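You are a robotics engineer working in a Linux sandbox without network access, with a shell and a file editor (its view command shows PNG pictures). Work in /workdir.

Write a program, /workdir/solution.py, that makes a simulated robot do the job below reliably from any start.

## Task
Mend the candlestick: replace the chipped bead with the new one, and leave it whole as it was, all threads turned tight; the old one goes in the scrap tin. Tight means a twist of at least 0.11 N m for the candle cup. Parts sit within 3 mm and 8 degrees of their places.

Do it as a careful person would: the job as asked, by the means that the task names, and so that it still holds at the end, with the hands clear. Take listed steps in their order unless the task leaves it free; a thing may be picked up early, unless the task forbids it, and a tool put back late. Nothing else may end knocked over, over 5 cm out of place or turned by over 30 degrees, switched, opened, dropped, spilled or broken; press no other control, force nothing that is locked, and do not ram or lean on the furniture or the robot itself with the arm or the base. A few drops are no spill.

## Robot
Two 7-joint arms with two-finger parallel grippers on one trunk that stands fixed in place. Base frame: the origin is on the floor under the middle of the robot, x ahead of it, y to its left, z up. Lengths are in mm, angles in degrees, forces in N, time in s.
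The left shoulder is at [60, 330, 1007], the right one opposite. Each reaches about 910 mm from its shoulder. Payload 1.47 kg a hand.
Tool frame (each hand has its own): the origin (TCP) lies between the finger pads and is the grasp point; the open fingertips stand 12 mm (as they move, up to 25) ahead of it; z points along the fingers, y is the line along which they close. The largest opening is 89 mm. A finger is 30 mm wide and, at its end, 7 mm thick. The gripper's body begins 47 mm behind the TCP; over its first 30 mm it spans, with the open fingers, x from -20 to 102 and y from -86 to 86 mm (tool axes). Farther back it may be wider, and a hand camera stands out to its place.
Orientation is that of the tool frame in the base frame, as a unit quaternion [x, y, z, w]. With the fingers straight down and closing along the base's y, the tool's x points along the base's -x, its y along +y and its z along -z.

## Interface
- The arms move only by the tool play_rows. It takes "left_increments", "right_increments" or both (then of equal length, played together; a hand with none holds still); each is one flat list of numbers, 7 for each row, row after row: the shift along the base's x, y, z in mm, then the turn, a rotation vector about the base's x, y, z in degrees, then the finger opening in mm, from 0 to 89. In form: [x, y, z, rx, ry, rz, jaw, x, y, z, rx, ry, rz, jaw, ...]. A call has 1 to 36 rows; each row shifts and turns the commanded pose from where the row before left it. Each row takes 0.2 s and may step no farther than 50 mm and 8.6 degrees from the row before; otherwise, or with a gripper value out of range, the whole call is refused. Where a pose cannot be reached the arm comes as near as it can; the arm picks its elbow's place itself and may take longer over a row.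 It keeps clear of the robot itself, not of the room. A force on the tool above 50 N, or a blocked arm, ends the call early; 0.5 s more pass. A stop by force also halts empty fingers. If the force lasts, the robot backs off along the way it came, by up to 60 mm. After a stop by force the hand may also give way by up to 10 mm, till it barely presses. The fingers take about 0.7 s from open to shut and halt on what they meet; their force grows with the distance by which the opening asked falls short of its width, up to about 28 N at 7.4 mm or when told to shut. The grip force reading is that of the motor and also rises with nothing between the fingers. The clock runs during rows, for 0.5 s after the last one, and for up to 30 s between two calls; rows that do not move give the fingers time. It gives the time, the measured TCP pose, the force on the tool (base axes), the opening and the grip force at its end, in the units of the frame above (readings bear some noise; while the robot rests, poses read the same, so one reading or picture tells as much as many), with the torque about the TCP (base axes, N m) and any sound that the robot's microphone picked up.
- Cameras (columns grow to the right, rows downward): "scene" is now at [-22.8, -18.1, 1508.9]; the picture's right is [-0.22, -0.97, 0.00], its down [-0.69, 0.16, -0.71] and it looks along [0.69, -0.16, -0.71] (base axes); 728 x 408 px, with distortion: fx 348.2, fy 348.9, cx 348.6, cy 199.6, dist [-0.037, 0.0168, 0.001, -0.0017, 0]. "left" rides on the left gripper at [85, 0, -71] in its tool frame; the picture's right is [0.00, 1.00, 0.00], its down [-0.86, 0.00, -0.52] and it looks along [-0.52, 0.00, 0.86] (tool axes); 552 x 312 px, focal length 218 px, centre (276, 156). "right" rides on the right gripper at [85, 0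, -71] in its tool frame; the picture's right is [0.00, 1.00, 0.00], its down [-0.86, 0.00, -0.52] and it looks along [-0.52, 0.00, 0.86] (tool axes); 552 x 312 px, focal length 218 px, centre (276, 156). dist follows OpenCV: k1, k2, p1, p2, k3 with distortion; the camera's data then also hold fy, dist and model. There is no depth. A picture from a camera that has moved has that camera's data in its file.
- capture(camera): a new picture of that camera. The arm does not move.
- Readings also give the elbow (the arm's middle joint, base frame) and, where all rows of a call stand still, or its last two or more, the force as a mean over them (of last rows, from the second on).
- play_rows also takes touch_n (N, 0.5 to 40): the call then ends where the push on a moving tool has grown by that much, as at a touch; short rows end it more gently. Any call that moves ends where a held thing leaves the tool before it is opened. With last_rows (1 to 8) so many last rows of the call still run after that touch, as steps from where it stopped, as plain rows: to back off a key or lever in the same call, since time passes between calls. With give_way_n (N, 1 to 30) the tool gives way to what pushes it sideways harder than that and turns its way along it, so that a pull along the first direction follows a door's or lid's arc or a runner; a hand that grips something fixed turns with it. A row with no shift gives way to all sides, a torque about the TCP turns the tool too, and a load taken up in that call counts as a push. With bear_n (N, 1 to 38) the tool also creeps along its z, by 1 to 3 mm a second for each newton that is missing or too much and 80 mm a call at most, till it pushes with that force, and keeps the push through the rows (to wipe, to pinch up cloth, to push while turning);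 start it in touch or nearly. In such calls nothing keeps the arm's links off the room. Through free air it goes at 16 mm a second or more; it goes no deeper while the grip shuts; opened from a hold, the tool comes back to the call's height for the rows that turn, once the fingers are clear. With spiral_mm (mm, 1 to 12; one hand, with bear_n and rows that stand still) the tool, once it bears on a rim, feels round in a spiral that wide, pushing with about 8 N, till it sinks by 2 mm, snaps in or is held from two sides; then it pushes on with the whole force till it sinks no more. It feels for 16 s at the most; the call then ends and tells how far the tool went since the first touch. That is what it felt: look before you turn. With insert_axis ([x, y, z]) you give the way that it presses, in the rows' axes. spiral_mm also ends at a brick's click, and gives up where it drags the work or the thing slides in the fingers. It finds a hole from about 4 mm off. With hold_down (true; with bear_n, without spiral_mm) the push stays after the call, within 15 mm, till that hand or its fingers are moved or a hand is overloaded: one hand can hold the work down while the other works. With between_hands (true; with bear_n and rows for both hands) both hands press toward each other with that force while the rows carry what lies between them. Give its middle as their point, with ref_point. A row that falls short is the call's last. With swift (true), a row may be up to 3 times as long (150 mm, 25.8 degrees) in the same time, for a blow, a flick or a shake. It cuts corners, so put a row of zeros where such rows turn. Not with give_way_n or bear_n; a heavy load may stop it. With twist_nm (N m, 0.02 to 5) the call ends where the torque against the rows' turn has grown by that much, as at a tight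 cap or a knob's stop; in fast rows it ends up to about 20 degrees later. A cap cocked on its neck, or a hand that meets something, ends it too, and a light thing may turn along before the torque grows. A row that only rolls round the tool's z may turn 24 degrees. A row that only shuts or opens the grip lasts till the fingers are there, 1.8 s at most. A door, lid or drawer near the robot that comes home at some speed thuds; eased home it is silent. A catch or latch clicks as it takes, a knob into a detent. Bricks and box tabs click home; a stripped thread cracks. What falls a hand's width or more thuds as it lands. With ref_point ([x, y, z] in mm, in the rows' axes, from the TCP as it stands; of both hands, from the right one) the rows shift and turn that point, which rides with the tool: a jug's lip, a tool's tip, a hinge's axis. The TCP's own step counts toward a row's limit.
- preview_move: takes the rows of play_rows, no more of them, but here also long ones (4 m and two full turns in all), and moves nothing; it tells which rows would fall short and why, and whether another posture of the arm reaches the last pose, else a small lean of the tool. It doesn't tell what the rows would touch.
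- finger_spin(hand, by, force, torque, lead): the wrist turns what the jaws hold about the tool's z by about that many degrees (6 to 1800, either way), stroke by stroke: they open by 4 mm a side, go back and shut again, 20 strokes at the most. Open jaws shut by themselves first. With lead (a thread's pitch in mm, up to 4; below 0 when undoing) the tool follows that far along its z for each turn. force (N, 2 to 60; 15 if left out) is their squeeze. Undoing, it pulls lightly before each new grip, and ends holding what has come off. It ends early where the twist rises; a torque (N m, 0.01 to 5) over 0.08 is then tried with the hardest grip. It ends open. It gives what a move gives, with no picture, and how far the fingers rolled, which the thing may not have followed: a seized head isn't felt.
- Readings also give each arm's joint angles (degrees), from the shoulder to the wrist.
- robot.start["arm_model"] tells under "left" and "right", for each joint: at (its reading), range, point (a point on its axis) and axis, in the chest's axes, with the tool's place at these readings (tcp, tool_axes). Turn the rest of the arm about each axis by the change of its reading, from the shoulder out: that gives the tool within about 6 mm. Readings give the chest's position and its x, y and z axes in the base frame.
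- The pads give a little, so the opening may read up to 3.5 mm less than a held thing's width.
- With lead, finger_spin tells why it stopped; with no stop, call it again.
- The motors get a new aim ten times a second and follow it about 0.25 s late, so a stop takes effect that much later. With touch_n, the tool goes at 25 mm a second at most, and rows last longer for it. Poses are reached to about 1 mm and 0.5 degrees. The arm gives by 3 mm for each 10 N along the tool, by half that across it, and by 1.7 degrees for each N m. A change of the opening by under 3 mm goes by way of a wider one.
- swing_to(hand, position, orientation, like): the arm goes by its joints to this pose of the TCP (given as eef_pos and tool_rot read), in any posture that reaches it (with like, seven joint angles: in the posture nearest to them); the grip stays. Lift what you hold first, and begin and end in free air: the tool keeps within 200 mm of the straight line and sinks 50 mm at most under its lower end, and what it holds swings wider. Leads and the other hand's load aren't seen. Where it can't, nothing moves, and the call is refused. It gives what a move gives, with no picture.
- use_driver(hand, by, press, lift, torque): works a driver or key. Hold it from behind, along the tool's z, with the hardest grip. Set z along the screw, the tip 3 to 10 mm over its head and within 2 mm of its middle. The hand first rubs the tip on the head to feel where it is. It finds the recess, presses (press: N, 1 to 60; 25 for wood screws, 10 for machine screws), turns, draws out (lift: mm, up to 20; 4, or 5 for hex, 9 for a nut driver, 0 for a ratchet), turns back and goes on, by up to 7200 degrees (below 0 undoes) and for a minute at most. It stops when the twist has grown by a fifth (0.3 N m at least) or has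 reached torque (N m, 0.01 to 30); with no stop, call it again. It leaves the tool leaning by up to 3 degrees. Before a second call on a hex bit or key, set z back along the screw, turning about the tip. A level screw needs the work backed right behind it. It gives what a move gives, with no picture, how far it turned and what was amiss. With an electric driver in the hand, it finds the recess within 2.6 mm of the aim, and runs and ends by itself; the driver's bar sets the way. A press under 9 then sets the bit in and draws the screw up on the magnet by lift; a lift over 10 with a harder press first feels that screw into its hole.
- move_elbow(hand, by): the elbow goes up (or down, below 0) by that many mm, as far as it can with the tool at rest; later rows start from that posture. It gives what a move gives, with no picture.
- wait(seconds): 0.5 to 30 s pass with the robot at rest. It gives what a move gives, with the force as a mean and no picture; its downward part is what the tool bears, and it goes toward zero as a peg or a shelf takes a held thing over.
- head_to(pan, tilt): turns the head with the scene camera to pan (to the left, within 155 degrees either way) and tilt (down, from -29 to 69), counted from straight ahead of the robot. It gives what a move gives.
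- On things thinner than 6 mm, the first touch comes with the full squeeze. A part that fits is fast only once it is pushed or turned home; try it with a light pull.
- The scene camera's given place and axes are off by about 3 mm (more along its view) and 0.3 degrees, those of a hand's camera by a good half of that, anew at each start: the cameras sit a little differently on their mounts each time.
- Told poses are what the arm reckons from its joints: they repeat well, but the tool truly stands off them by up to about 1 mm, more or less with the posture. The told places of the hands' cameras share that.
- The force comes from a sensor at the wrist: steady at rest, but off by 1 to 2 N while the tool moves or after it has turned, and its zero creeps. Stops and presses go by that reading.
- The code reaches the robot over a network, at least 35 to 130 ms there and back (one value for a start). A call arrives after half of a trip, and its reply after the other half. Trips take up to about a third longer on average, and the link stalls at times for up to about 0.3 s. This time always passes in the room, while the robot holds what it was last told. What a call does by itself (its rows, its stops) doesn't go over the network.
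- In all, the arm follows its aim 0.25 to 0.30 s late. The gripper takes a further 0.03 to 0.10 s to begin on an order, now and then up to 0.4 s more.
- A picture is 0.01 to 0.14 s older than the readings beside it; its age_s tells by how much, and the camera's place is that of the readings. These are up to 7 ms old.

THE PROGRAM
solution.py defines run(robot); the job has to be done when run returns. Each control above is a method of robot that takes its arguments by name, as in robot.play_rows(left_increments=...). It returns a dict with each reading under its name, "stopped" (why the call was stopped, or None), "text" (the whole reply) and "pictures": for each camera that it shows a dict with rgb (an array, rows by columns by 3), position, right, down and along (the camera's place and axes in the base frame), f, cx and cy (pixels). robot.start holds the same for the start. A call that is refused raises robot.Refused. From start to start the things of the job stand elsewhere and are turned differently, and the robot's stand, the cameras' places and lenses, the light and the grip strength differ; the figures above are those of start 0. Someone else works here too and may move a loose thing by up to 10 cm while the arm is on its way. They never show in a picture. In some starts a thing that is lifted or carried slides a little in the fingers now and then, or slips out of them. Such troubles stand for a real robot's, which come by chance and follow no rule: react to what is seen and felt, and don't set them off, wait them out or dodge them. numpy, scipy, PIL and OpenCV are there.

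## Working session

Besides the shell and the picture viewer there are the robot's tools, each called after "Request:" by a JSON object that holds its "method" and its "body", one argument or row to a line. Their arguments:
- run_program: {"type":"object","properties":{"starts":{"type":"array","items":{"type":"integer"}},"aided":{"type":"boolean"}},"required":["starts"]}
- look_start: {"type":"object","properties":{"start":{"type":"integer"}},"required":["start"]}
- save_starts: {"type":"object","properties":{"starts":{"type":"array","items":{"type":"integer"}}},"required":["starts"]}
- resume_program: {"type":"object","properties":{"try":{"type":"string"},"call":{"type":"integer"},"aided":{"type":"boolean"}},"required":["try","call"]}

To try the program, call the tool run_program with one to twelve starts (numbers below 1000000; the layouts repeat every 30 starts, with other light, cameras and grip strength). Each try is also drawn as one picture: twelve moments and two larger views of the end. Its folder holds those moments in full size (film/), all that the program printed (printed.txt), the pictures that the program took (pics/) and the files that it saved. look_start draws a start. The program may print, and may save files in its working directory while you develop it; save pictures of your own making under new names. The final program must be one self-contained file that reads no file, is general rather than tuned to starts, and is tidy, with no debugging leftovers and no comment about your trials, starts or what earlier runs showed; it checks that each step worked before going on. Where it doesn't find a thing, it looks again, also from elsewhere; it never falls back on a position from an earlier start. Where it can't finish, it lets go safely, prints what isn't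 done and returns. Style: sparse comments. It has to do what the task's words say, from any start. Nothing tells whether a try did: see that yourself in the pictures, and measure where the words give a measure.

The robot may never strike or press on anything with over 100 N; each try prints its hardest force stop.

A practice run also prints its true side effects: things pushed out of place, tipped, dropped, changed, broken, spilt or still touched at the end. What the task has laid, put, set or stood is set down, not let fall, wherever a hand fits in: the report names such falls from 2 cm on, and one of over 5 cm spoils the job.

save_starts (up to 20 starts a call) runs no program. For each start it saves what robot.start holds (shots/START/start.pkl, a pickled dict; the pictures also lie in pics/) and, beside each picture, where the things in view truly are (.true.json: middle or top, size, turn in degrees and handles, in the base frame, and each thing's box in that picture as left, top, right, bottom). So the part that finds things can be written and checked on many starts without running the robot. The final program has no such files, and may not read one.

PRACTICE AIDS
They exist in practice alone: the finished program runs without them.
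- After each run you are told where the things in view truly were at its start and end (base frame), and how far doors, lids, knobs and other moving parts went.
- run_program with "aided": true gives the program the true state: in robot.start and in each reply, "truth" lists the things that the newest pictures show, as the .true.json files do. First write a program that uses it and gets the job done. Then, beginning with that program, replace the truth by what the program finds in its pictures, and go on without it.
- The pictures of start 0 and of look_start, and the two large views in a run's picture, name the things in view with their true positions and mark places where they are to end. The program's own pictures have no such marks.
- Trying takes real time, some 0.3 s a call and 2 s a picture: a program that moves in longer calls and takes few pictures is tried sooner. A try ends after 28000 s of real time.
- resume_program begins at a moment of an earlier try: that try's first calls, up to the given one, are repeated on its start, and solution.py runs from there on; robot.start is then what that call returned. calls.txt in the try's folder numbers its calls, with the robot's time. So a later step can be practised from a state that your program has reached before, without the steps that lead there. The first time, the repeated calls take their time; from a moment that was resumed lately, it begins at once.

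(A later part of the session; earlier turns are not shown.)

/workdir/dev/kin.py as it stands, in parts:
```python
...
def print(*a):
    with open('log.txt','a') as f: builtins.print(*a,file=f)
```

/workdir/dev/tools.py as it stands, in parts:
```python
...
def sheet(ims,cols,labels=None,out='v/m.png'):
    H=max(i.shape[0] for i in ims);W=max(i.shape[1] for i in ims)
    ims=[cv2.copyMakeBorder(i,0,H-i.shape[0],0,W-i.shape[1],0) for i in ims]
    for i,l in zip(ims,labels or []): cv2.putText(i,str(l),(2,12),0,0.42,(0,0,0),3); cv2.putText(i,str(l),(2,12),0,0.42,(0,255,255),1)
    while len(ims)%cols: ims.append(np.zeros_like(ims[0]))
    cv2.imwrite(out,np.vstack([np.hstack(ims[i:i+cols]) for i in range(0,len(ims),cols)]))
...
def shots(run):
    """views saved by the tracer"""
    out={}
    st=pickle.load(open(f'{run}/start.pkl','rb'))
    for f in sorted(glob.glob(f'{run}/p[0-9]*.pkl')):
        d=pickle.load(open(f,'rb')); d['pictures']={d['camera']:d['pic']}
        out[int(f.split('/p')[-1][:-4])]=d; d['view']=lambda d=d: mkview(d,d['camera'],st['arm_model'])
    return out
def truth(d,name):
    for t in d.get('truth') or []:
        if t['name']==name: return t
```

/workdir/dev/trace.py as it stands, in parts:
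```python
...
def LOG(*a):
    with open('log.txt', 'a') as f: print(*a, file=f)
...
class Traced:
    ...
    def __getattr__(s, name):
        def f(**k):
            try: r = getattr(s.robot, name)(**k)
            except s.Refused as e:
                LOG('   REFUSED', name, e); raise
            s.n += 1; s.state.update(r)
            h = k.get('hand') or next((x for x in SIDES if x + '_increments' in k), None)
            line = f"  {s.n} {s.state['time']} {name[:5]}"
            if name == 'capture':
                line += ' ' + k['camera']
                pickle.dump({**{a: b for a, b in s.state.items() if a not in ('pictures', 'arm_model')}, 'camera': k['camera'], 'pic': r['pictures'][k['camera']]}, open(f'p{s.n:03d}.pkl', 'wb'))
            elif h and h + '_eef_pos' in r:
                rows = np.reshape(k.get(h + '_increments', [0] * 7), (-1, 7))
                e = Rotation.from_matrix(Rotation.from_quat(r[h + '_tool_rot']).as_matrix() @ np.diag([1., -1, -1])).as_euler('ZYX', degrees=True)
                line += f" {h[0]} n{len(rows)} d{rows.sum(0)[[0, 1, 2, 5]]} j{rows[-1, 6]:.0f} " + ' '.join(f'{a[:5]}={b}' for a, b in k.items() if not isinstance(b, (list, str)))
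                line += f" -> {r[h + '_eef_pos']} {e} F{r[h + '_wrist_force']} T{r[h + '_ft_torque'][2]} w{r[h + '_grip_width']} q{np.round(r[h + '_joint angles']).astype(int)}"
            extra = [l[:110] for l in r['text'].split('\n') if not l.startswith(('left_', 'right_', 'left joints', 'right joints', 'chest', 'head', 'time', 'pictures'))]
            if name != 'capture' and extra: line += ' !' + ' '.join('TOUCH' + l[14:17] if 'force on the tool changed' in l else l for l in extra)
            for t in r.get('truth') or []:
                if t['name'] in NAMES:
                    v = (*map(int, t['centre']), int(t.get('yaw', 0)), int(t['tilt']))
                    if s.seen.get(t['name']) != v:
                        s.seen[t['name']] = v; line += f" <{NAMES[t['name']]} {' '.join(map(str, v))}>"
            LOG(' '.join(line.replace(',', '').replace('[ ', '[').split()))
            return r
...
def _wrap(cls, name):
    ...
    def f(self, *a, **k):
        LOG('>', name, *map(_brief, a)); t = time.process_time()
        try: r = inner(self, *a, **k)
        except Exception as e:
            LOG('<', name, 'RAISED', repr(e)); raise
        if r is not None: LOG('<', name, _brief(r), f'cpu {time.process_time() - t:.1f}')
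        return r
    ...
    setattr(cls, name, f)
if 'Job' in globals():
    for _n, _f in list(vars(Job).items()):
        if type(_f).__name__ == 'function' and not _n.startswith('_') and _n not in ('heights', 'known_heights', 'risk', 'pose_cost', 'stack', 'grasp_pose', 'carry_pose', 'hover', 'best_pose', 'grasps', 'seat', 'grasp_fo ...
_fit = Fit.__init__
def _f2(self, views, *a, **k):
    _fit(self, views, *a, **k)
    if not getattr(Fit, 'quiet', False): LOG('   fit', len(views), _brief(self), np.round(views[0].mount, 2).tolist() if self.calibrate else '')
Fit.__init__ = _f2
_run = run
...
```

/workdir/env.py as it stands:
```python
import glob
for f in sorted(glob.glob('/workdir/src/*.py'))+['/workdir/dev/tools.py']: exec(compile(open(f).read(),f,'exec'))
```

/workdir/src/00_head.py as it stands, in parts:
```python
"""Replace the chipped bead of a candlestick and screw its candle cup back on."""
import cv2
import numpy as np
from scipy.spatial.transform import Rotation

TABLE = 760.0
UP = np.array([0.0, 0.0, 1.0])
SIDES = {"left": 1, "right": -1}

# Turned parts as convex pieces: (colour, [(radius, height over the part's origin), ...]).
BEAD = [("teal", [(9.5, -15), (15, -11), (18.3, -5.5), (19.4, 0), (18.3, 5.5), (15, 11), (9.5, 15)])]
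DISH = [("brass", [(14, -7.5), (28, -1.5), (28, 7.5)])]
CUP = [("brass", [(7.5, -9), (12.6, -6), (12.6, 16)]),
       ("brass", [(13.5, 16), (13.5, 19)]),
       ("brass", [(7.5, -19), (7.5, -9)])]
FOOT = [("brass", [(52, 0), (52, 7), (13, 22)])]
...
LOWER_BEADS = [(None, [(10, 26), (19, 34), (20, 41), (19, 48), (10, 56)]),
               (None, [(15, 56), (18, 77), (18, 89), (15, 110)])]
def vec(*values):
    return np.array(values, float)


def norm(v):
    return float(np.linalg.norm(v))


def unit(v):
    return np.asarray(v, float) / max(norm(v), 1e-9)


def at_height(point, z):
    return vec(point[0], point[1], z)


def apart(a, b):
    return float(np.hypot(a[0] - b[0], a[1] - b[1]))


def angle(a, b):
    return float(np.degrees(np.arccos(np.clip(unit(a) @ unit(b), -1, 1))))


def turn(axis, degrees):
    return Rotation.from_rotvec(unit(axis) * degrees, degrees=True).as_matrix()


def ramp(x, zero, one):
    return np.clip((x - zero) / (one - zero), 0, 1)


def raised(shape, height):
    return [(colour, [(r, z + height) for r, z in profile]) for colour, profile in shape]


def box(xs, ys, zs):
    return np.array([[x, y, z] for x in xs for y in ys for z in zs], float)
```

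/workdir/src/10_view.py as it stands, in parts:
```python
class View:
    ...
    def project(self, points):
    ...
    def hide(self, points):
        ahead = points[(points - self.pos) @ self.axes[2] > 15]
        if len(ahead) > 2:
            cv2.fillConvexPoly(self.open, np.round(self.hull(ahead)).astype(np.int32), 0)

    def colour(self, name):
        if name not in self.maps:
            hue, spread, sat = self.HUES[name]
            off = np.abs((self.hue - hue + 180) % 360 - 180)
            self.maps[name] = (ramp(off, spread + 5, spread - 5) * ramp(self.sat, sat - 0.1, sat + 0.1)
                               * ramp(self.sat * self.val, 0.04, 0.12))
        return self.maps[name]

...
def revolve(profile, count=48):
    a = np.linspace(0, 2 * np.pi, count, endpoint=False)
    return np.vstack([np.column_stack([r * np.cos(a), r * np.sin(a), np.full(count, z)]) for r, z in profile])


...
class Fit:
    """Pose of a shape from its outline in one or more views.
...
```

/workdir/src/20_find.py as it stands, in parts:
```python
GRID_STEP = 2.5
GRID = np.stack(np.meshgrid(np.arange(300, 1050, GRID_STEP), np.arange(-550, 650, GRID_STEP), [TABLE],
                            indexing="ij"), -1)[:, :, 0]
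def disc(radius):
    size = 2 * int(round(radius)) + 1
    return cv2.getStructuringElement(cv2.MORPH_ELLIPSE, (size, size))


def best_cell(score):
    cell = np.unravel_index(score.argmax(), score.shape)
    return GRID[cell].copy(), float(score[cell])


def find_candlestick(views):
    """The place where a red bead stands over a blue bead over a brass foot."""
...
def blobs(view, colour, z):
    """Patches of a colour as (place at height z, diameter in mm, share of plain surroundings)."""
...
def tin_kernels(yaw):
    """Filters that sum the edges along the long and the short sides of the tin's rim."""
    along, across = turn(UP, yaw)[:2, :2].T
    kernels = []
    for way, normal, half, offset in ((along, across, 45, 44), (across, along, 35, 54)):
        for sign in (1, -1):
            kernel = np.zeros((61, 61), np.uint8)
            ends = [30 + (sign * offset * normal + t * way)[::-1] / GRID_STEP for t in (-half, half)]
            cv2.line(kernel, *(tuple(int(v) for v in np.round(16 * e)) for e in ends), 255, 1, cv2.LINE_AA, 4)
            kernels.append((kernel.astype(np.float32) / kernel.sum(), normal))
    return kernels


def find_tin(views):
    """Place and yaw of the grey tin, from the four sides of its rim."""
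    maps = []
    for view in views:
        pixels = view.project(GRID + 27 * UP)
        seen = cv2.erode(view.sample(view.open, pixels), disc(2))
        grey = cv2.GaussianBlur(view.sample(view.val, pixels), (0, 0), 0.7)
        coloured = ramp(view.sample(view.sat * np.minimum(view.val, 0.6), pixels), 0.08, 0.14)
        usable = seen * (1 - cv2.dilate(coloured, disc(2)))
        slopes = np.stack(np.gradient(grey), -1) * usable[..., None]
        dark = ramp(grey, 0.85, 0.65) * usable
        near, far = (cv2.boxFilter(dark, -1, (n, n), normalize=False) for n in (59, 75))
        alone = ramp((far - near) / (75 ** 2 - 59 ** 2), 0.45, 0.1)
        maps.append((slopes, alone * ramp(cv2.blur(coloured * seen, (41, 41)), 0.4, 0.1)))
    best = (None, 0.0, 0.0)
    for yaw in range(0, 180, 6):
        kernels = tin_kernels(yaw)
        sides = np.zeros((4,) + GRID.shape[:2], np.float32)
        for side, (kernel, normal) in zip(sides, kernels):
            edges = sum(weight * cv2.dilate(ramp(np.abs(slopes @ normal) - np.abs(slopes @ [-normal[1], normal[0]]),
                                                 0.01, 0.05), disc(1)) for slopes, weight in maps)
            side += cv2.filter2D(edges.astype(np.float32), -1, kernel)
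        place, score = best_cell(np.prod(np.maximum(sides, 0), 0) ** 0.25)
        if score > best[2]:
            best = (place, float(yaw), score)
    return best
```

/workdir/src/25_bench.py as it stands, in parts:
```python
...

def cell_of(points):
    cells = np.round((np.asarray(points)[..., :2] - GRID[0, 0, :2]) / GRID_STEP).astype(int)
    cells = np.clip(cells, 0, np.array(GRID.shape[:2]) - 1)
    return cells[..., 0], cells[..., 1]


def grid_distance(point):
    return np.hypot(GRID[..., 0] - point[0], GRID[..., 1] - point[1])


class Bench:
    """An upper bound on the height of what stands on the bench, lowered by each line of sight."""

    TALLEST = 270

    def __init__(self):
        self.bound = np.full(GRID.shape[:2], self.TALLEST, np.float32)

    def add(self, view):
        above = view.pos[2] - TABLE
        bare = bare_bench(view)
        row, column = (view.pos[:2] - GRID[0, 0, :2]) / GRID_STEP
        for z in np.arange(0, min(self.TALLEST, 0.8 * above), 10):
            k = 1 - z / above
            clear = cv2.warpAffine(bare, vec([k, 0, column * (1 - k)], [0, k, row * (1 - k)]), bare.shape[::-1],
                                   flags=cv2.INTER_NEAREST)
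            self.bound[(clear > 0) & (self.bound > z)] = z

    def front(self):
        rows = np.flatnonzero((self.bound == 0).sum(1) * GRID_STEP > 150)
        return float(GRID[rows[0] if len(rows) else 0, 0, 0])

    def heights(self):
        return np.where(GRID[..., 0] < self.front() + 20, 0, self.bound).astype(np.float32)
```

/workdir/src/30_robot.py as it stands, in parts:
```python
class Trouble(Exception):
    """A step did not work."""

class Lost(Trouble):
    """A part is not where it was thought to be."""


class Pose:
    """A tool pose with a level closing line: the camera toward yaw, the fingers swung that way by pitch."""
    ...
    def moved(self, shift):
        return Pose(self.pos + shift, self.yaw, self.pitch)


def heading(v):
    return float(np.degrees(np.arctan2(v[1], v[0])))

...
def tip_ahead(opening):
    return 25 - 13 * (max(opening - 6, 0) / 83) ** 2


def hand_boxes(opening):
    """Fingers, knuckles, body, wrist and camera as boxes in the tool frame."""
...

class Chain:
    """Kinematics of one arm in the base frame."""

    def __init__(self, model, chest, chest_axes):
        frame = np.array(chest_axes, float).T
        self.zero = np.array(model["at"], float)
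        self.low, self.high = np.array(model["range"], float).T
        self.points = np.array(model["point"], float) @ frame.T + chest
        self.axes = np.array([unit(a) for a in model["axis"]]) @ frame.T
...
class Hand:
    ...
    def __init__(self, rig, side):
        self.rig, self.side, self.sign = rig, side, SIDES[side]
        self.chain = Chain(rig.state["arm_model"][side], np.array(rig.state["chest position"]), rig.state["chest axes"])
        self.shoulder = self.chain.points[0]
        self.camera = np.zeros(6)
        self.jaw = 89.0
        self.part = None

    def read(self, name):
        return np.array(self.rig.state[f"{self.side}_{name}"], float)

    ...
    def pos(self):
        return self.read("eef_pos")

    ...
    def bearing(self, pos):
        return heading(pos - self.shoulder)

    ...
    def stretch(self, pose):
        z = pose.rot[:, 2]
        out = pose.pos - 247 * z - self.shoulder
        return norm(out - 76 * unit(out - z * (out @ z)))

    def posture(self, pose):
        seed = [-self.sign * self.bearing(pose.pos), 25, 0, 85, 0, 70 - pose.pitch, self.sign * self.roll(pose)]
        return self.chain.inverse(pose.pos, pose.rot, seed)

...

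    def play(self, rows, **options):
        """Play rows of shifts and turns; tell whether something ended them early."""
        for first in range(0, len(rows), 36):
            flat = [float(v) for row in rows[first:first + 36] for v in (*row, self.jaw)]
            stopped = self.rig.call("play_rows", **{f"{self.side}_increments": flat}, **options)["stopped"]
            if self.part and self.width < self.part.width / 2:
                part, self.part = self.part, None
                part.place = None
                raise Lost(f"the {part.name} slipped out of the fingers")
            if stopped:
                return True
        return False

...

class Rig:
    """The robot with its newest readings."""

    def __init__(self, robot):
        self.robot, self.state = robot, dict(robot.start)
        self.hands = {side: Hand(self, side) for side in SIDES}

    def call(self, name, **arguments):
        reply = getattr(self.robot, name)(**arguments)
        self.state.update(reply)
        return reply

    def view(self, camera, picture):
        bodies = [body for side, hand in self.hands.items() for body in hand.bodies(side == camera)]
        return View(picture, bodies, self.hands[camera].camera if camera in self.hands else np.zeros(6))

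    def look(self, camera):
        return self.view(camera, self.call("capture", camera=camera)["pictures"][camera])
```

View /workdir/v/m.png

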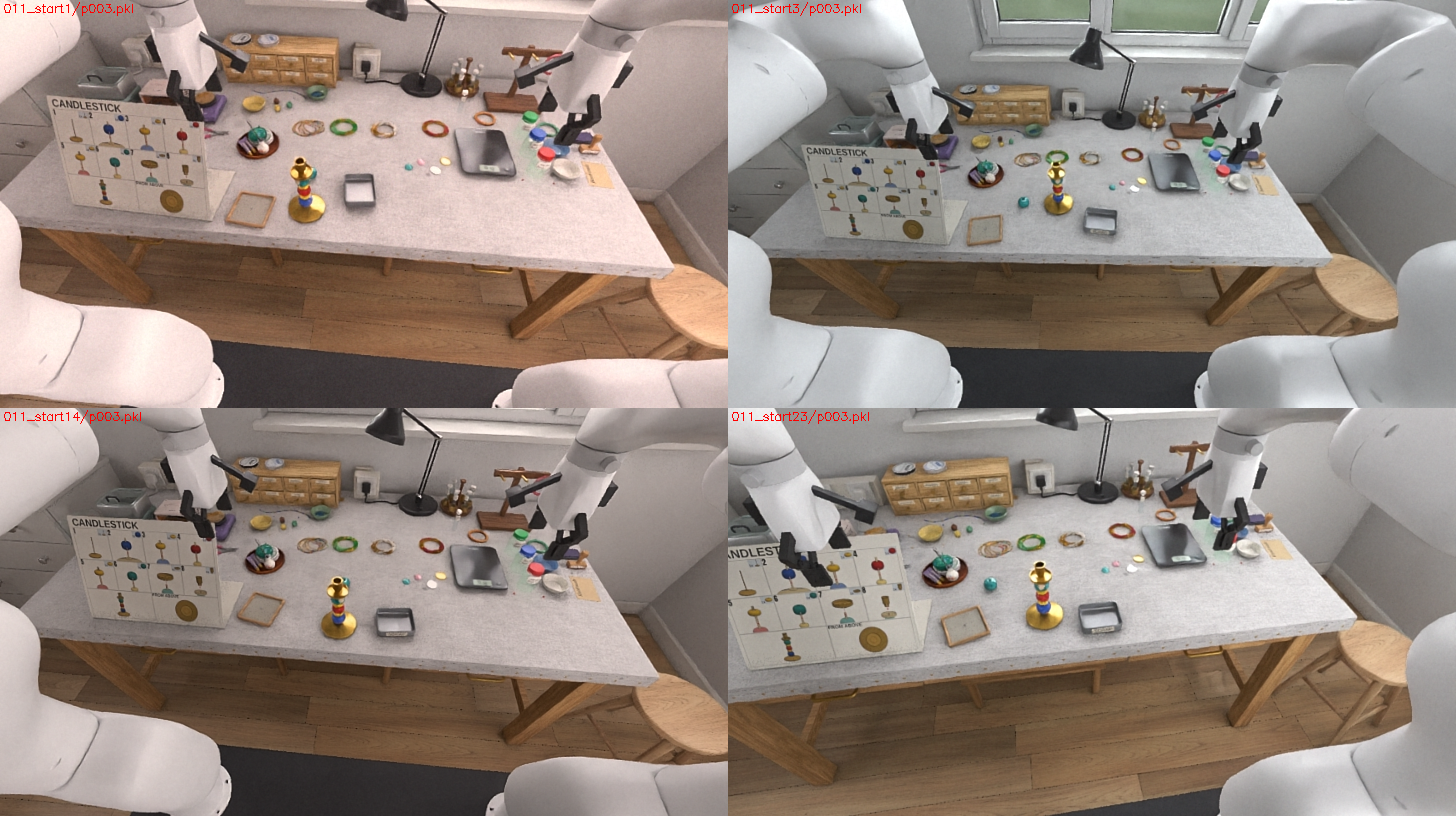

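```bash
cd /workdir && python - <<'E'
import re
p='src/30_robot.py'; s=open(p).read()
a=s.index('    def play(self, rows'); b=s.index('class Rig:')
s=s[:a]+'''    def within_reach(self, pose):
        inward = unit(at_height(self.shoulder - pose.pos, 0))
        for _ in range(40):
            if self.stretch(pose) <= self.STRETCH:
                break
            pose = pose.moved(5 * inward)
        return pose

    def play(self, rows, **options):
        """Play rows of shifts and turns; tell whether something ended them early."""
        for first in range(0, len(rows), 36):
            flat = [float(v) for row in rows[first:first + 36] for v in (*row, self.jaw)]
            stopped = self.rig.call("play_rows", **{f"{self.side}_increments": flat}, **options)["stopped"]
            if self.part and self.width < self.part.width / 2:
                part, self.part = self.part, None
                part.place, part.seen = at_height(self.pos, TABLE + part.half), False
                raise Trouble(f"the {part.name} slipped out of the fingers")
            if stopped:
                return True
        return False

    def between(self, start, goal, step):
        """Poses on the straight way to the goal, a row apart, with the wrist kept in its range."""
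        shift, tilt = goal.pos - start.pos, goal.pitch - start.pitch
        spin = self.roll(goal) + self.bearing(goal.pos) - self.roll(start) - self.bearing(start.pos)
        count = int(np.ceil(max(norm(shift) / step, np.hypot(spin, tilt) / 7.5, 0.5)))
        return [Pose(start.pos + share * shift, start.yaw + share * spin, start.pitch + share * tilt)
                for share in np.arange(1, count + 1) / count]

    def go(self, *goals, step=36):
        """Move through free air."""
        rows, last, rot = [], self.pose, self.rot
        for goal in goals:
            for pose in self.between(last, goal, step):
                rows.append([*(pose.pos - last.pos), *Rotation.from_matrix(pose.rot @ rot.T).as_rotvec(degrees=True)])
                last, rot = pose, pose.rot
        self.play(rows)
        if norm(self.pos - last.pos) > 12 or angle(self.rot[:, 0], rot[:, 0]) > 6:
            raise Trouble(f"the {self.side} hand did not get to its aim")

    def spin(self, degrees, shift=(0, 0, 0), step=22, **options):
        """Roll the upright tool about the vertical."""
        count = int(np.ceil(max(abs(degrees) / step, norm(shift) / 0.8, 0.5)))
        return self.play([[*np.divide(shift, count), 0, 0, degrees / count]] * count, **options)

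    def spin_to(self, roll, pos):
        self.spin(roll - self.roll(self.pose), pos - self.pos)

    def settle(self, pos, within=0.5):
        for _ in range(3):
            miss = pos - self.pos
            if norm(miss[:2]) < within and abs(miss[2]) < 1.5:
                return
            self.slide(miss * (0.6 if norm(miss) < 1.5 else 1), 10)

    def slide(self, shift, step, **options):
        count = int(np.ceil(max(norm(shift) / step, 0.5)))
        return self.play([[*np.divide(shift, count), 0, 0, 0]] * count, **options)

    def feel(self, z, step=1.5, push=3.0):
        """Go up or down to a height; tell whether something resisted twice at the same place."""
        for again in range(6):
            before = self.pos[2]
            if not self.slide((z - before) * UP, step, touch_n=push):
                return False
            if again and abs(self.pos[2] - before) < 1:
                break
            step = min(step, 2)
        return True

    def grip(self, opening):
        self.jaw = float(np.clip(opening, 0, 89))
        self.play([[0] * 6])

    def release(self, gap=14):
        self.part = None
        self.grip(self.width + gap)

    def load(self):
        self.play([[0] * 6] * 2)
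        return -float(self.read("wrist_force")[2])


'''+s[b:]
s=s.replace('''class Lost(Trouble):
    """A part is not where it was thought to be."""


''','')
s=s.replace('''        return Pose(self.pos + shift, self.yaw, self.pitch)
''','''        return Pose(self.pos + shift, self.yaw, self.pitch)

    def raised_to(self, z):
        return self.moved(max(z - self.pos[2], 0) * UP)
''')
s=s.replace('''class Chain:''','''def hand_points(opening):
    return np.vstack([box(*(np.linspace(low, high, int((high - low) / 18) + 2) for low, high in spans))
                      for spans in hand_boxes(opening)])


class Chain:''')
s=s.replace('''        self.camera = np.zeros(6)
''','''        self.rest = Pose(self.shoulder + [430, 0, 130], -90 * self.sign)
        self.camera = np.zeros(6)
''')
open(p,'w').write(s)

p='src/20_find.py'; s=open(p).read()
s=s.replace('''def best_cell(score):
    cell = np.unravel_index(score.argmax(), score.shape)
    return GRID[cell].copy(), float(score[cell])
''','''def cell_of(points):
    cells = np.round((np.asarray(points)[..., :2] - GRID[0, 0, :2]) / GRID_STEP).astype(int)
    cells = np.clip(cells, 0, np.array(GRID.shape[:2]) - 1)
    return cells[..., 0], cells[..., 1]


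def grid_distance(point):
    return np.hypot(GRID[..., 0] - point[0], GRID[..., 1] - point[1])


def grid_around(point, radius):
    (top, bottom), (left, right) = cell_of([point - radius, point + radius])
    return GRID[top:bottom + 1, left:right + 1]


def best_cell(score, grid=GRID):
    cell = np.unravel_index(score.argmax(), score.shape)
    return grid[cell].copy(), float(score[cell])
''')
s=s.replace('''def find_tin(views):''','''def find_tin(views, grid):''').replace('view.project(GRID + 27 * UP)','view.project(grid + 27 * UP)')
s=s.replace('''        kernels = tin_kernels(yaw)
        sides = np.zeros((4,) + GRID.shape[:2], np.float32)
        for side, (kernel, normal) in zip(sides, kernels):
            edges = sum(weight * cv2.dilate(ramp(np.abs(slopes @ normal) - np.abs(slopes @ [-normal[1], normal[0]]),
                                                 0.01, 0.05), disc(1)) for slopes, weight in maps)
            side += cv2.filter2D(edges.astype(np.float32), -1, kernel)
        place, score = best_cell(np.prod(np.maximum(sides, 0), 0) ** 0.25)
''','''        sides = []
        for (nx, ny), kernels in tin_kernels(yaw):
            edges = sum(weight * cv2.dilate(ramp(np.abs(dx * nx + dy * ny) - np.abs(dy * nx - dx * ny), 0.01, 0.05),
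                                            disc(1)) for (dx, dy), weight in maps)
            sides += [cv2.filter2D(edges.astype(np.float32), -1, kernel) for kernel in kernels]
        place, score = best_cell(np.prod(np.maximum(sides, 0), 0) ** 0.25, grid)
''')
s=s.replace('''        slopes = np.stack(np.gradient(grey), -1) * usable[..., None]
''','''        slopes = np.gradient(grey) * usable
''')
s=s.replace('''    kernels = []
    for way, normal, half, offset in ((along, across, 45, 44), (across, along, 35, 54)):
''','''    for way, normal, half, offset in ((along, across, 45, 44), (across, along, 35, 54)):
        kernels = []
''').replace('''            kernels.append((kernel.astype(np.float32) / kernel.sum(), normal))
    return kernels
''','''            kernels.append(kernel.astype(np.float32) / float(kernel.sum()))
        yield normal.tolist(), kernels
''')
open(p,'w').write(s)

p='src/25_bench.py'; s=open(p).read()
a=s.index('def cell_of'); b=s.index('class Bench')
s=s[:a]+s[b:]
s=s[:s.index('    def front(self)')]+'''    def find_edge(self):
        rows = np.flatnonzero((self.bound == 0).sum(1) * GRID_STEP > 150)
        self.edge = float(GRID[rows[0] if len(rows) else 0, 0, 0]) + 20

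    def heights(self):
        return np.where(GRID[..., 0] < self.edge, 0, self.bound).astype(np.float32)
'''
s=s.replace('''self.TALLEST, np.float32)
''','''self.TALLEST, np.float32)
        self.edge = 0.0
''')
open(p,'w').write(s)
p='src/00_head.py'; s=open(p).read()
s=s.replace('''TABLE = 760.0
''','''TABLE = 760.0
ROD_TOP = TABLE + 159
CARRY = TABLE + 215
PITCH = 1.0
''')
open(p,'w').write(s)
E
cat > src/40_world.py <<'E'


class Part:
    """A piece that comes off the rod: where it is, and where it sits in the fingers."""

    def __init__(self, name, shape, width, size, depth, seat):
        self.name, self.shape, self.colour = name, shape, shape[0][0]
        self.width, self.size, self.depth, self.seat = width, size, depth, seat
        self.half = max(z for _, profile in shape for _, z in profile)
        self.place, self.axis, self.seen = None, UP, False
        self.held = vec(0, 0, depth)

    def grasp(self, place, yaw, pitch=0.0):
        """The pose that takes it at a place with the fingertips just clear of the bench."""
        along = Pose(place, yaw, pitch).rot[:, 2]
        drop = (tip_ahead(self.width) - self.depth) * -along[2] + 15 * norm(along[:2])
        return Pose(place - self.depth * along + max(drop + 3 - self.half, 0) * UP, yaw, pitch)

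    def holding(self, place, yaw, pitch=0.0):
        """The pose that holds it at a place."""
        return Pose(place - Pose(place, yaw, pitch).rot @ self.held, yaw, pitch)


class World:
    """What is known of the bench and the things on it."""

    def __init__(self):
        self.bench = Bench()
        self.old = Part("chipped bead", BEAD, 38.1, 38, 12, 125)
        self.new = Part("new bead", BEAD, 38.1, 38, 12, 125)
        self.dish = Part("drip dish", DISH, 55.1, 54, 16, 147.5)
        self.cup = Part("candle cup", CUP, 26.5, 32, 16, 169)
        self.parts = [self.old, self.new, self.dish, self.cup]
        self.fitted = [self.old, self.dish, self.cup]
        self.stick = self.tin = None
        self.tin_yaw = 0.0

    def loose(self, besides=None):
        return [part for part in self.parts if part.place is not None and part is not besides]

    def stack(self, *marked):
        """The candlestick's shape, with the outline of the foot and of the marked parts to be fitted."""
        shape = FOOT + LOWER_BEADS
        for part in self.fitted:
            shape = shape + [(colour if part in marked else None, profile)
                             for colour, profile in raised(part.shape, part.seat)]
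        return shape

    def in_tin(self, place):
        return bool(np.all(np.abs((place - self.tin) @ turn(UP, self.tin_yaw))[:2] < (42, 32)))

    def sightings(self, part, views):
        """Places where a loose part may lie, the likeliest first."""
        found = []
        for view in views:
            for place, size, plain in blobs(view.without(self.stack(), self.stick), part.colour, TABLE + part.half):
                likeness = ramp(abs(np.log(size / part.size)), 0.35, 0.12) * ramp(plain, 0.1, 0.7)
                if (likeness > 0.1 and apart(place, GRID[cell_of(place)]) < 5 and place[0] > self.bench.edge - 20
                        and all(apart(place, other.place) > 25 for other in self.loose(part))):
                    found.append((place, likeness))
        near = self.stick if part.place is None else part.place
        scores = [(likeness + sum(vote for other, vote in found if apart(place, other) < 20))
                  / (1 + (apart(place, near) / 250) ** 2) for place, likeness in found]
        places = []
        for index in np.argsort(scores)[::-1]:
            if all(apart(found[index][0], place) > 25 for place in places):
                places.append(found[index][0])
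        return places

    def heights(self, besides=None):
        """Height maps of the known things and of whatever else may stand on the bench."""
        known, other = np.zeros(GRID.shape[:2], np.float32), self.bench.heights()
        top = 188 if self.cup in self.fitted else 159
        things = [(self.stick, 53, 20), (self.stick, 29, top)]
        things += [(self.tin, 66, 28)] if self.tin is not None else []
        things += [(part.place, part.width / 2, 0 if part is besides else 2 * part.half) for part in self.loose()]
        for place, radius, height in things:
            distance = grid_distance(place)
            other[distance < radius + 18] = 0
            known[(distance < radius) & (known < height)] = height
        return known, other

    def risk(self, opening, besides=None):
        """A function that rates how closely the hand at a pose crowds the things around it."""
        known, other = self.heights(besides)
        maps = [(weight * trust, cv2.dilate(heights, disc(margin / GRID_STEP)))
                for heights, trust in ((known, 8), (other, 1)) for margin, weight in ((5, 1), (18, 0.3), (35, 0.08))]
        local = hand_points(opening)

        def rate(pose):
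            points = pose.pos + local @ pose.rot.T
            cells = cell_of(points)
            return sum(weight * max(float(np.max(heights[cells] + TABLE - points[:, 2])), 0) for weight, heights in maps)
        return rate

    def clear_level(self, poses, opening):
        """The height at which the hand and its load pass over everything under these poses."""
        heights = cv2.dilate(self.heights()[1], disc(15 / GRID_STEP))
        local = np.vstack([hand_points(opening), box((-28, 28), (-28, 28), (36,))])
        level = CARRY
        for pose in poses:
            points = local @ pose.rot.T
            level = max(level, float(np.max(heights[cell_of(pose.pos + points)] - points[:, 2])) + TABLE + 10)
        return level

    def free_spots(self, besides):
        """Bare places on the bench, the handiest first."""
        known, other = self.heights(besides)
        bare = (known + other == 0) & (GRID[..., 0] > self.bench.edge + 15)
        room = cv2.distanceTransform(bare.astype(np.uint8), cv2.DIST_L2, 5) * GRID_STEP
        away = grid_distance(self.stick)
        cost = (np.abs(away - 135) + 4 * np.maximum(65 - room, 0)
                + np.maximum(self.bench.edge + 130 - GRID[..., 0], 0))
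        cost[(room < 36) | (away < 95)] = np.inf
        cost, places = cost[::6, ::6].ravel(), GRID[::6, ::6].reshape(-1, 3)
        return [(places[i], float(cost[i])) for i in np.argsort(cost) if np.isfinite(cost[i])]
E
cat > src/50_job.py <<'E'


class Job:
    """The steps of the repair."""

    SWING = 150

    def __init__(self, robot):
        self.rig, self.world = Rig(robot), World()
        self.hands = list(self.rig.hands.values())
        self.main = None
        self.views = []
        self.measured = self.scrapped = self.tight = self.checked = False

    def look(self, hand=None):
        view = self.rig.look(hand.side if hand else "scene")
        self.world.bench.add(view)
        return view

    def travel(self, hand, goal):
        """Go up, across over whatever is in the way, and down to the goal."""
        for other in self.hands:
            if other is not hand and norm(other.pos - other.rest.pos) > 30:
                self.travel(other, other.rest)
        start = hand.pose
        level = CARRY
        if apart(start.pos, goal.pos) > 30:
            level = self.world.clear_level(hand.between(start, goal, 20), max(hand.width, hand.jaw))
        way = [hand.within_reach(pose.raised_to(level)) for pose in (start, goal) if pose.pos[2] < level - 3]
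        hand.go(*way, goal)

    def over_stick(self, roll, z=CARRY):
        return Pose(at_height(self.world.stick, z), self.main.bearing(self.world.stick) + roll)

    def best_pose(self, hand, poses, risk):
        """The least awkward of some poses, as (cost, pose)."""
        rated = [(risk(pose) + 2 * abs(pose.pitch) + 0.05 * abs(hand.roll(pose)), pose) for pose in poses
                 if abs(hand.roll(pose)) <= self.SWING and hand.stretch(pose.moved(50 * UP)) < hand.STRETCH - 5]
        rated.sort(key=lambda pair: pair[0])
        return next((pair for pair in rated if hand.posture(pair[1]) is not None), (np.inf, None))

    # Finding things

    def survey(self):
        rig, world = self.rig, self.world
        if not self.views:
            self.views = [rig.view(camera, picture) for camera, picture in rig.state["pictures"].items()]
            for view in self.views:
                world.bench.add(view)
        for hand in self.hands:
            rig.call("swing_to", hand=hand.side, position=hand.rest.pos.tolist(), like=hand.posture(hand.rest).tolist(),
                     orientation=Rotation.from_matrix(hand.rest.rot).as_quat().tolist())
        self.views.append(self.look())
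        world.bench.find_edge()
        world.stick = find_candlestick(self.views[-1:])
        if world.stick is None:
            raise Trouble("the candlestick is not in sight")
        self.find_tin(self.views, world.stick, 450)
        self.main = min(self.hands, key=lambda hand: apart(hand.shoulder, world.stick))

    def find_tin(self, views, near, radius):
        place, yaw, score = find_tin(views, grid_around(near, radius))
        if score > 0.4:
            self.world.tin, self.world.tin_yaw = place, yaw
        return score > 0.4

    def reach_stick(self, roll):
        """Bring the main hand over the candlestick, following it if it has been moved."""
        hand, world = self.main, self.world
        for _ in range(4):
            self.travel(hand, self.over_stick(roll))
            view = self.look(hand)
            clear = hand.past_load(view)
            fit = Fit([clear], world.stack(), world.stick)
            if fit.score < 0.5:
                place = find_candlestick([clear, self.look()])
                if place is None:
                    raise Trouble("the candlestick is not in sight")
                world.stick = place
            else:
                world.stick = fit.pos
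                if apart(hand.pos, fit.pos) < 10:
                    return view
        raise Trouble("the candlestick could not be made out")

    def measure(self):
        """Find the rod's axis and the hand camera's seat from three sides."""
        hand, world = self.main, self.world
        hand.jaw = 89.0
        views = [self.reach_stick(120)]
        for roll in (0, -120):
            hand.spin_to(roll, at_height(world.stick, CARRY))
            views.append(self.look(hand))
        fit = Fit(views, world.stack(world.dish, world.cup), world.stick, calibrate=True)
        if fit.score < 0.5:
            raise Trouble("the candlestick could not be measured")
        world.stick, hand.camera = fit.pos, views[0].mount
        self.views += views
        if world.new.place is None:
            world.new.place = next(iter(world.sightings(world.new, self.views)), None)
            world.new.seen = world.new.place is not None
        self.measured = True

    def seek(self, part):
        raise Trouble(f"the {part.name} is not in sight")

    def respot(self, part, views):
        """Fit a loose part in the newest views; tell whether it still lies where it was thought to."""
        shift = (20, 20, 4 if len(views) > 1 else 0)
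        fit = Fit(views[-1:], part.shape, part.place, part.axis)
        if fit.score > 0.45 and apart(fit.pos, part.place) < 12:
            part.place = Fit(views, part.shape, fit.pos, part.axis, shift, reach=5).pos
            return True
        for place in self.world.sightings(part, views[-1:]):
            fit = Fit(views[-1:], part.shape, place, part.axis)
            if fit.score > 0.5:
                part.place = fit.pos
                return False
        part.seen = False
        raise Trouble(f"the {part.name} is not where it was")

    # Handling loose parts

    def choose_grasp(self, part):
        risk = self.world.risk(part.width + 24, part)
        options = []
        for hand in self.hands:
            for pitch in (0, 12, 24, 36, 45):
                cost, pose = self.best_pose(hand, [part.grasp(part.place, yaw, pitch) for yaw in range(0, 360, 15)], risk)
                options.append((cost + 60 * (pitch > 0 or hand is not self.main), hand, pose))
        _, hand, pose = min(options, key=lambda option: option[0])
        if pose is None:
            raise Trouble(f"the {part.name} is out of reach")
        return hand, pose

    def close_in(self, hand, part, pose):
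        """Come down around a part in stages; tell whether it stayed put all the while."""
        hand.jaw = part.width + 24
        self.travel(hand, hand.within_reach(pose.raised_to(CARRY)))
        views = [self.look(hand)]
        if not self.respot(part, views):
            return False
        hand.go(part.grasp(part.place, pose.yaw, pose.pitch).moved(45 * UP))
        views.append(self.look(hand))
        if not self.respot(part, views):
            return False
        goal = part.grasp(part.place, pose.yaw, pose.pitch).pos
        if hand.slide(goal - hand.pos, 5, touch_n=5) and hand.feel(goal[2]):
            if hand.pos[2] > goal[2] + 6:
                raise Trouble(f"something is in the way at the {part.name}")
            hand.slide(UP, 1)
        views.append(self.look(hand))
        if not self.respot(part, views):
            return False
        hand.settle(at_height(part.grasp(part.place, pose.yaw, pose.pitch).pos, hand.pos[2]), 0.8)
        return True

    def clasp(self, hand, part, place):
        hand.grip(0)
        if abs(hand.width - part.width) > 4:
            hand.release(part.width + 20 - hand.width)
            raise Trouble(f"the fingers did not close on the {part.name}")
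        part.held = (place - hand.pos) @ hand.rot * (1, 0, 1)

    def pick(self, part):
        for _ in range(4):
            if not part.seen:
                self.seek(part)
            hand, pose = self.choose_grasp(part)
            if self.close_in(hand, part, pose):
                self.clasp(hand, part, part.place)
                hand.part, part.place, part.pitch = part, None, pose.pitch
                return hand
        raise Trouble(f"the {part.name} could not be picked up")

    def choose_spot(self, hand):
        """A pose that stands the held part on a bare place where the main hand can take it from above."""
        part = hand.part
        risk = self.world.risk(part.width + 24)
        options = []
        for spot, cost in self.world.free_spots(part):
            place = spot + part.half * UP
            if self.main.stretch(part.grasp(place, 0).moved(50 * UP)) > hand.STRETCH - 20:
                continue
            awkward, pose = self.best_pose(hand, [part.holding(place, yaw, part.pitch) for yaw in range(0, 360, 15)], risk)
            if pose is not None:
                options.append((cost + awkward, pose))
            if len(options) == 25:
                break
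        if not options:
            raise Trouble(f"there is no room to put down the {part.name}")
        return min(options, key=lambda option: option[0])[1]

    def set_down(self, hand, pose, above):
        part = hand.part
        hand.go(pose.moved(above * UP))
        if not (hand.feel(pose.pos[2] + 5, 4) or hand.feel(pose.pos[2] - 8)) or hand.pos[2] > pose.pos[2] + 14:
            raise Trouble(f"the {part.name} did not come to rest")
        part.place, part.axis, part.seen = at_height(hand.pos + hand.rot @ part.held, TABLE + part.half), UP, True
        hand.release()

    def park(self, hand):
        pose = self.choose_spot(hand)
        self.travel(hand, hand.within_reach(pose.raised_to(CARRY)))
        self.look(hand)
        self.set_down(hand, pose, 20)

    def take(self, part):
        """Get a loose part upright into the upright main hand."""
        for _ in range(3):
            hand = next((hand for hand in self.hands if hand.part is part), None) or self.pick(part)
            if hand is self.main and part.pitch == 0:
                return
            self.park(hand)
        raise Trouble(f"the {part.name} could not be taken from above")

    def tin_pose(self, hand):
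        part, world = hand.part, self.world
        poses = [part.holding(world.tin + (4 + part.half) * UP, world.tin_yaw + yaw, pitch)
                 for yaw in range(0, 360, 15) for pitch in (0, 12, 24, 36)]
        return self.best_pose(hand, poses, world.risk(part.width + 14))[1]

    def scrap(self):
        world, part = self.world, self.world.old
        hand = next((hand for hand in self.hands if hand.part is part), None) or self.pick(part)
        for _ in range(4):
            pose, tin = self.tin_pose(hand), world.tin
            if pose is None:
                raise Trouble("the tin is out of reach")
            self.travel(hand, hand.within_reach(pose.raised_to(CARRY)))
            view = hand.past_load(self.look(hand))
            if not (self.find_tin([view], tin, 220) or self.find_tin([view, self.look()], world.stick, 450)):
                raise Trouble("the tin is not in sight")
            if apart(tin, world.tin) < 15:
                break
        self.set_down(hand, pose.moved(world.tin - tin), 38)
        self.travel(hand, hand.within_reach(pose.raised_to(CARRY)))
        view = self.look(hand)
        self.find_tin([view], world.tin, 220)
        part.place = next((place for place in world.sightings(part, [view]) if world.in_tin(place)), None)
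        if part.place is None:
            raise Trouble("the chipped bead is not in the tin")
        self.scrapped = True

    # Work at the rod

    def threaded(self):
        """Tell by a light pull whether the held cup is on the thread."""
        hand = self.main
        before = hand.load()
        hand.slide(2 * UP, 1)
        return hand.load() - before > 2.2

    def grip_cup(self, roll, z):
        hand, cup = self.main, self.world.cup
        hand.spin_to(roll, at_height(self.world.stick, z + cup.depth))
        self.clasp(hand, cup, at_height(self.world.stick, z))

    def surround(self, part, roll, z):
        """Lower the open fingers around a part on the rod."""
        hand = self.main
        hand.jaw = 89.0
        self.reach_stick(roll)
        hand.jaw = part.width + 24
        goal = at_height(self.world.stick, z + part.depth)
        if hand.slide(goal - hand.pos, 5, touch_n=5) and hand.feel(goal[2]):
            raise Trouble(f"something is in the way at the {part.name}")
        hand.settle(goal, 0.7)

    def unscrew(self):
        hand, cup = self.main, self.world.cup
        z = TABLE + cup.seat
        self.surround(cup, -self.SWING, z)
        for _ in range(12):
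            self.grip_cup(-self.SWING, z)
            rise = PITCH * self.SWING / 180
            hand.spin(2 * self.SWING, rise * UP)
            z += rise
            if not self.threaded():
                return
            hand.release(10)
        raise Trouble("the candle cup does not come off")

    def take_off(self):
        hand, world = self.main, self.world
        part = world.fitted[-1]
        if part is world.cup:
            self.unscrew()
        else:
            self.surround(part, 0, TABLE + part.seat)
            self.clasp(hand, part, world.stick + part.seat * UP)
        self.look(hand)
        hand.part, part.pitch = world.fitted.pop(), 0
        if hand.feel(ROD_TOP + part.half + part.depth + 8, 5, 6):
            raise Trouble(f"the {part.name} sticks on the rod")
        hand.go(hand.pose.raised_to(CARRY))
        self.look(hand)
        if part is not world.old:
            self.park(hand)

    def find_rod(self, part, roll, sunk):
        """Lower the held part until the rod's tip is that deep in its hole."""
        hand = self.main
        self.reach_stick(roll)
        pose = part.holding(at_height(self.world.stick, ROD_TOP + part.half), hand.pose.yaw)
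        hand.go(pose.moved(4 * UP), step=10)
        hand.settle(pose.pos + 4 * UP)
        self.look(hand)
        if hand.feel(pose.pos[2] - 8, 1) and hand.pos[2] > pose.pos[2] - sunk:
            hand.play([[0] * 6] * 2, bear_n=4, spiral_mm=4)
        if hand.pos[2] > pose.pos[2] - sunk:
            raise Trouble(f"the {part.name} does not go onto the rod")

    def slip_on(self, part):
        hand, world = self.main, self.world
        self.take(part)
        self.find_rod(part, 0, 5)
        seat = TABLE + part.seat + part.held[2]
        if not (hand.feel(seat + 4, 4) or hand.feel(seat - 6)) or hand.pos[2] > seat + 5:
            raise Trouble(f"the {part.name} does not slide down the rod")
        hand.release()
        world.fitted.append(part)
        self.look(hand)

    def screw_on(self):
        hand, world, cup = self.main, self.world, self.world.cup
        self.take(cup)
        self.find_rod(cup, self.SWING, 1.5)
        hand.spin(-2 * self.SWING, step=15, bear_n=5, twist_nm=0.12)
        hand.slide(1.5 * UP, 1)
        if not self.threaded():
            raise Trouble("the candle cup did not catch the thread")
        hand.release(10)
        world.fitted.append(cup)
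        z = TABLE + cup.seat + 5
        for _ in range(10):
            self.grip_cup(self.SWING, z)
            stopped = hand.spin(-2 * self.SWING, step=15, bear_n=7, twist_nm=0.1)
            z = max(z - PITCH * self.SWING / 180, TABLE + cup.seat)
            hand.release(10)
            if stopped:
                self.grip_cup(40, z)
                self.tight = hand.spin(-80, step=3, bear_n=9, twist_nm=0.19)
                hand.release(10)
                if self.tight:
                    return
        raise Trouble("the candle cup does not come tight")

    def inspect(self):
        hand = self.main
        hand.jaw = 89.0
        self.reach_stick(0)
        self.travel(hand, hand.rest)
        self.checked = True

    def advance(self):
        """Do the next step that is still to do."""
        world = self.world
        if self.main is None:
            self.survey()
        elif not self.measured:
            self.measure()
        elif world.old in world.fitted:
            self.take_off()
        elif not self.scrapped:
            self.scrap()
        elif len(world.fitted) < 2:
            self.slip_on(world.dish if world.fitted else world.new)
        elif not self.tight:
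            self.screw_on()
        else:
            self.inspect()


def run(robot):
    job = Job(robot)
    try:
        while not job.checked:
            job.advance()
    except Trouble as trouble:
        print("Not done:", trouble)
        job.rig.call("wait", seconds=1)
        job.look(); job.look(job.main)
E
python - <<'E'
p='/workdir/src/10_view.py'; s=open(p).read()
s=s.replace('''    def colour(self, name):''','''    def without(self, shape, pos, rot=np.eye(3)):
        """A copy in which a shape, with a small margin, counts as hidden."""
        view = copy.copy(self)
        view.open = self.open.copy()
        for _, profile in shape:
            view.hide(pos + revolve([(r + 3, z + dz) for r, z in profile for dz in (-3, 3)], 24) @ rot.T)
        return view

    def colour(self, name):''')
open(p,'w').write(s)
p='/workdir/src/00_head.py'; s=open(p).read()
s=s.replace('import cv2\n','import copy\n\nimport cv2\n'); open(p,'w').write(s)
p='/workdir/src/30_robot.py'; s=open(p).read()
s=s.replace('''    def within_reach(self, pose):''','''    def past_load(self, view):
        """The view without the held part."""
        if not self.part:
            return view
        return view.without(self.part.shape, self.pos + self.rot @ self.part.held)

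    def within_reach(self, pose):''')
open(p,'w').write(s)
p='/workdir/dev/trace.py'; s=open(p).read()
a=s.index("if 'Job' in globals():"); b=s.index('_fit = Fit')
s=s[:a]+'''for _n, _f in list(vars(Job).items()):
    if type(_f).__name__ == 'function' and not _n.startswith('_') and _n not in ('look', 'best_pose', 'over_stick', 'advance', 'clasp'): _wrap(Job, _n)
_wrap(World, 'sightings')
_ft = find_tin
def find_tin(*a):
    r = _ft(*a); LOG('   tin', r); return r
'''+s[b:]
s=s.replace(" q{np.round(r[h + '_joint angles']).astype(int)}","").replace("l[:110]","l[:200]")
open(p,'w').write(s)
E
cat > build.sh <<'E'
cd /workdir; cat src/*.py $@ dev/trace.py > solution.py; python -m py_compile solution.py
E
sh build.sh; cat > t3.py <<'E'
from env import *
for s in (0,1,3,14,22,23):
    D=shots(f'runs/011_start{s}'); d,vs,T=start(s); ks=list(D)[:4]
    vs+= [D[k]['view']() for k in ks]
    w=World()
    for v in vs[:4]: w.bench.add(v)
    w.bench.find_edge()
    for v in vs[4:]: w.bench.add(v)
    w.stick=find_candlestick(vs[3:4]); t=time.time(); r=find_tin(vs[:4],grid_around(w.stick,450)); w.tin=r[0]
    print(s,w.bench.edge,w.stick,T['candle cup']['centre'],r,time.time()-t)
    w.stick=at_height(T['candle cup']['centre'],760)
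    print('  ',w.sightings(w.new,vs),T['new bead']['centre'])
    w.new.place=w.sightings(w.new,vs)[0]
    t=time.time(); print('  ',w.free_spots(None)[:2]); f=w.risk(60); print(time.time()-t); t=time.time(); print([round(f(w.new.grasp(w.new.place,y))) for y in range(0,360,15)],time.time()-t)
E
python t3.py
```

```text
0 557.5 [695.  -57.5 760. ] [691.0, -62.0, 929.0] (array([ 650. , -217.5,  760. ]), 90.0, 3.255988597869873) 3.520151138305664
   [array([701.47,  71.39, 775.  ]), array([910.16, 269.13, 775.  ])] [701.0, 72.0, 775.0]
   [(array([825., -70., 760.]), 0.7614064436013166), (array([825., -40., 760.]), 0.7939615741436512)]
0.04835009574890137
[219, 232, 173, 183, 183, 183, 183, 183, 126, 114, 193, 205, 219, 232, 173, 242, 461, 1373, 1373, 1373, 181, 110, 193, 205] 0.004724264144897461
1 457.5 [530.  177.5 760. ] [531.0, 173.0, 929.0] (array([602.5,  30. , 760. ]), 6.0, 3.108783483505249) 3.423816442489624
   [array([654.99, 183.73, 775.  ]), array([821.28, 400.04, 775.  ])] [658.0, 182.0, 775.0]
   [(array([645., 290., 760.]), 28.355440680743783), (array([660., 290., 760.]), 39.1551032843999)]
0.046708106994628906
[113, 113, 83, 138, 153, 153, 144, 144, 144, 133, 142, 1303, 1303, 1303, 1273, 172, 153, 153, 144, 144, 144, 99, 108, 113] 0.0047512054443359375
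3 457.5 [640.  80. 760.] [638.0, 80.0, 929.0] (array([555., -70., 760.]), 84.0, 3.6746487617492676) 3.426175832748413
   [array([632.28, 204.33, 775.  ]), array([828.29, 405.23, 775.  ])] [632.0, 205.0, 775.0]
   [(array([750.,   5., 760.]), 0.20756697796423396), (array([750., 155., 760.]), 0.20756697796423396)]
0.04683995246887207
[140, 146, 149, 114, 124, 89, 99, 99, 99, 102, 146, 152, 141, 146, 149, 148, 378, 1280, 1290, 1290, 378, 136, 140, 140] 0.004736423492431641
14 455.0 [522.5  87.5 760. ] [522.0, 86.0, 929.0] (array([542.5, -80. , 760. ]), 96.0, 3.645974636077881) 3.2576427459716797
   [array([681.23,  86.09, 775.  ]), array([827.67, 405.92, 775.  ])] [685.0, 87.0, 775.0]
   [(array([615., 185., 760.]), 0.8307770720612382), (array([600., 185., 760.]), 8.96429077439997)]
0.04495978355407715
[136, 149, 162, 182, 182, 182, 182, 182, 162, 142, 97, 162, 195, 208, 162, 182, 182, 182, 182, 182, 162, 142, 91, 88] 0.004821062088012695
22 457.5 [542.5 -50.  760. ] [544.0, -47.0, 929.0] (array([ 542.5, -230. ,  760. ]), 78.0, 3.6037235260009766) 3.285473346710205
   [array([639.75,  75.38, 775.  ]), array([818.66, 239.68, 775.  ])] [641.0, 77.0, 775.0]
   [(array([ 660., -115.,  760.]), 0.5381094882271213), (array([675., -10., 760.]), 1.1249426078850604)]
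0.04587078094482422
[77, 77, 94, 106, 116, 107, 113, 113, 113, 94, 79, 79, 77, 77, 152, 162, 172, 162, 113, 113, 113, 93, 77, 77] 0.004719972610473633
23 530.0 [657.5 -17.5 760. ] [657.0, -14.0, 929.0] (array([ 620., -160.,  760.]), 90.0, 2.901531457901001) 3.4705605506896973
   [array([791.62, 136.25, 775.  ]), array([918.33, 290.57, 775.  ])] [798.0, 136.0, 775.0]
   [(array([780., -70., 760.]), 0.14806694880988402), (array([ 750., -115.,  760.]), 2.295302177459803)]
0.04605436325073242
[79, 76, 96, 134, 209, 199, 209, 100, 89, 90, 91, 81, 79, 73, 73, 86, 86, 86, 86, 87, 89, 90, 91, 81] 0.0047206878662109375
```

```bash
cd /workdir && cat > t3.py <<'E'
from env import *
ims=[]
for s in (0,1,3,14,22,23):
    D=shots(f'runs/011_start{s}'); d,vs,T=start(s); ks=list(D)[:4]
    vs+= [D[k]['view']() for k in ks]
    w=World()
    for v in vs[:4]: w.bench.add(v)
    w.bench.find_edge()
    for v in vs[4:]: w.bench.add(v)
    w.stick=at_height(T['candle cup']['centre'],760); w.tin=at_height(truth(D[ks[0]],'scrap tin')['centre'],760)
    w.new.place=w.sightings(w.new,vs)[0]
    k,o=w.heights()
    im=cv2.applyColorMap(np.clip(o,0,255).astype(np.uint8),cv2.COLORMAP_JET); im[o==0]=0; im[k>0]=255
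    ims.append(np.ascontiguousarray(im[::-1,::-1]))
sheet(ims,3,(0,1,3,14,22,23))
E
python t3.py
```

```text
Traceback (most recent call last):
  File "/workdir/t3.py", line 10, in <module>
    w.stick=at_height(T['candle cup']['centre'],760); w.tin=at_height(truth(D[ks[0]],'scrap tin')['centre'],760)
                                                                      ~~~~~~~~~~~~~~~~~~~~~~~~~~~^^^^^^^^^^
TypeError: 'NoneType' object is not subscriptable
```

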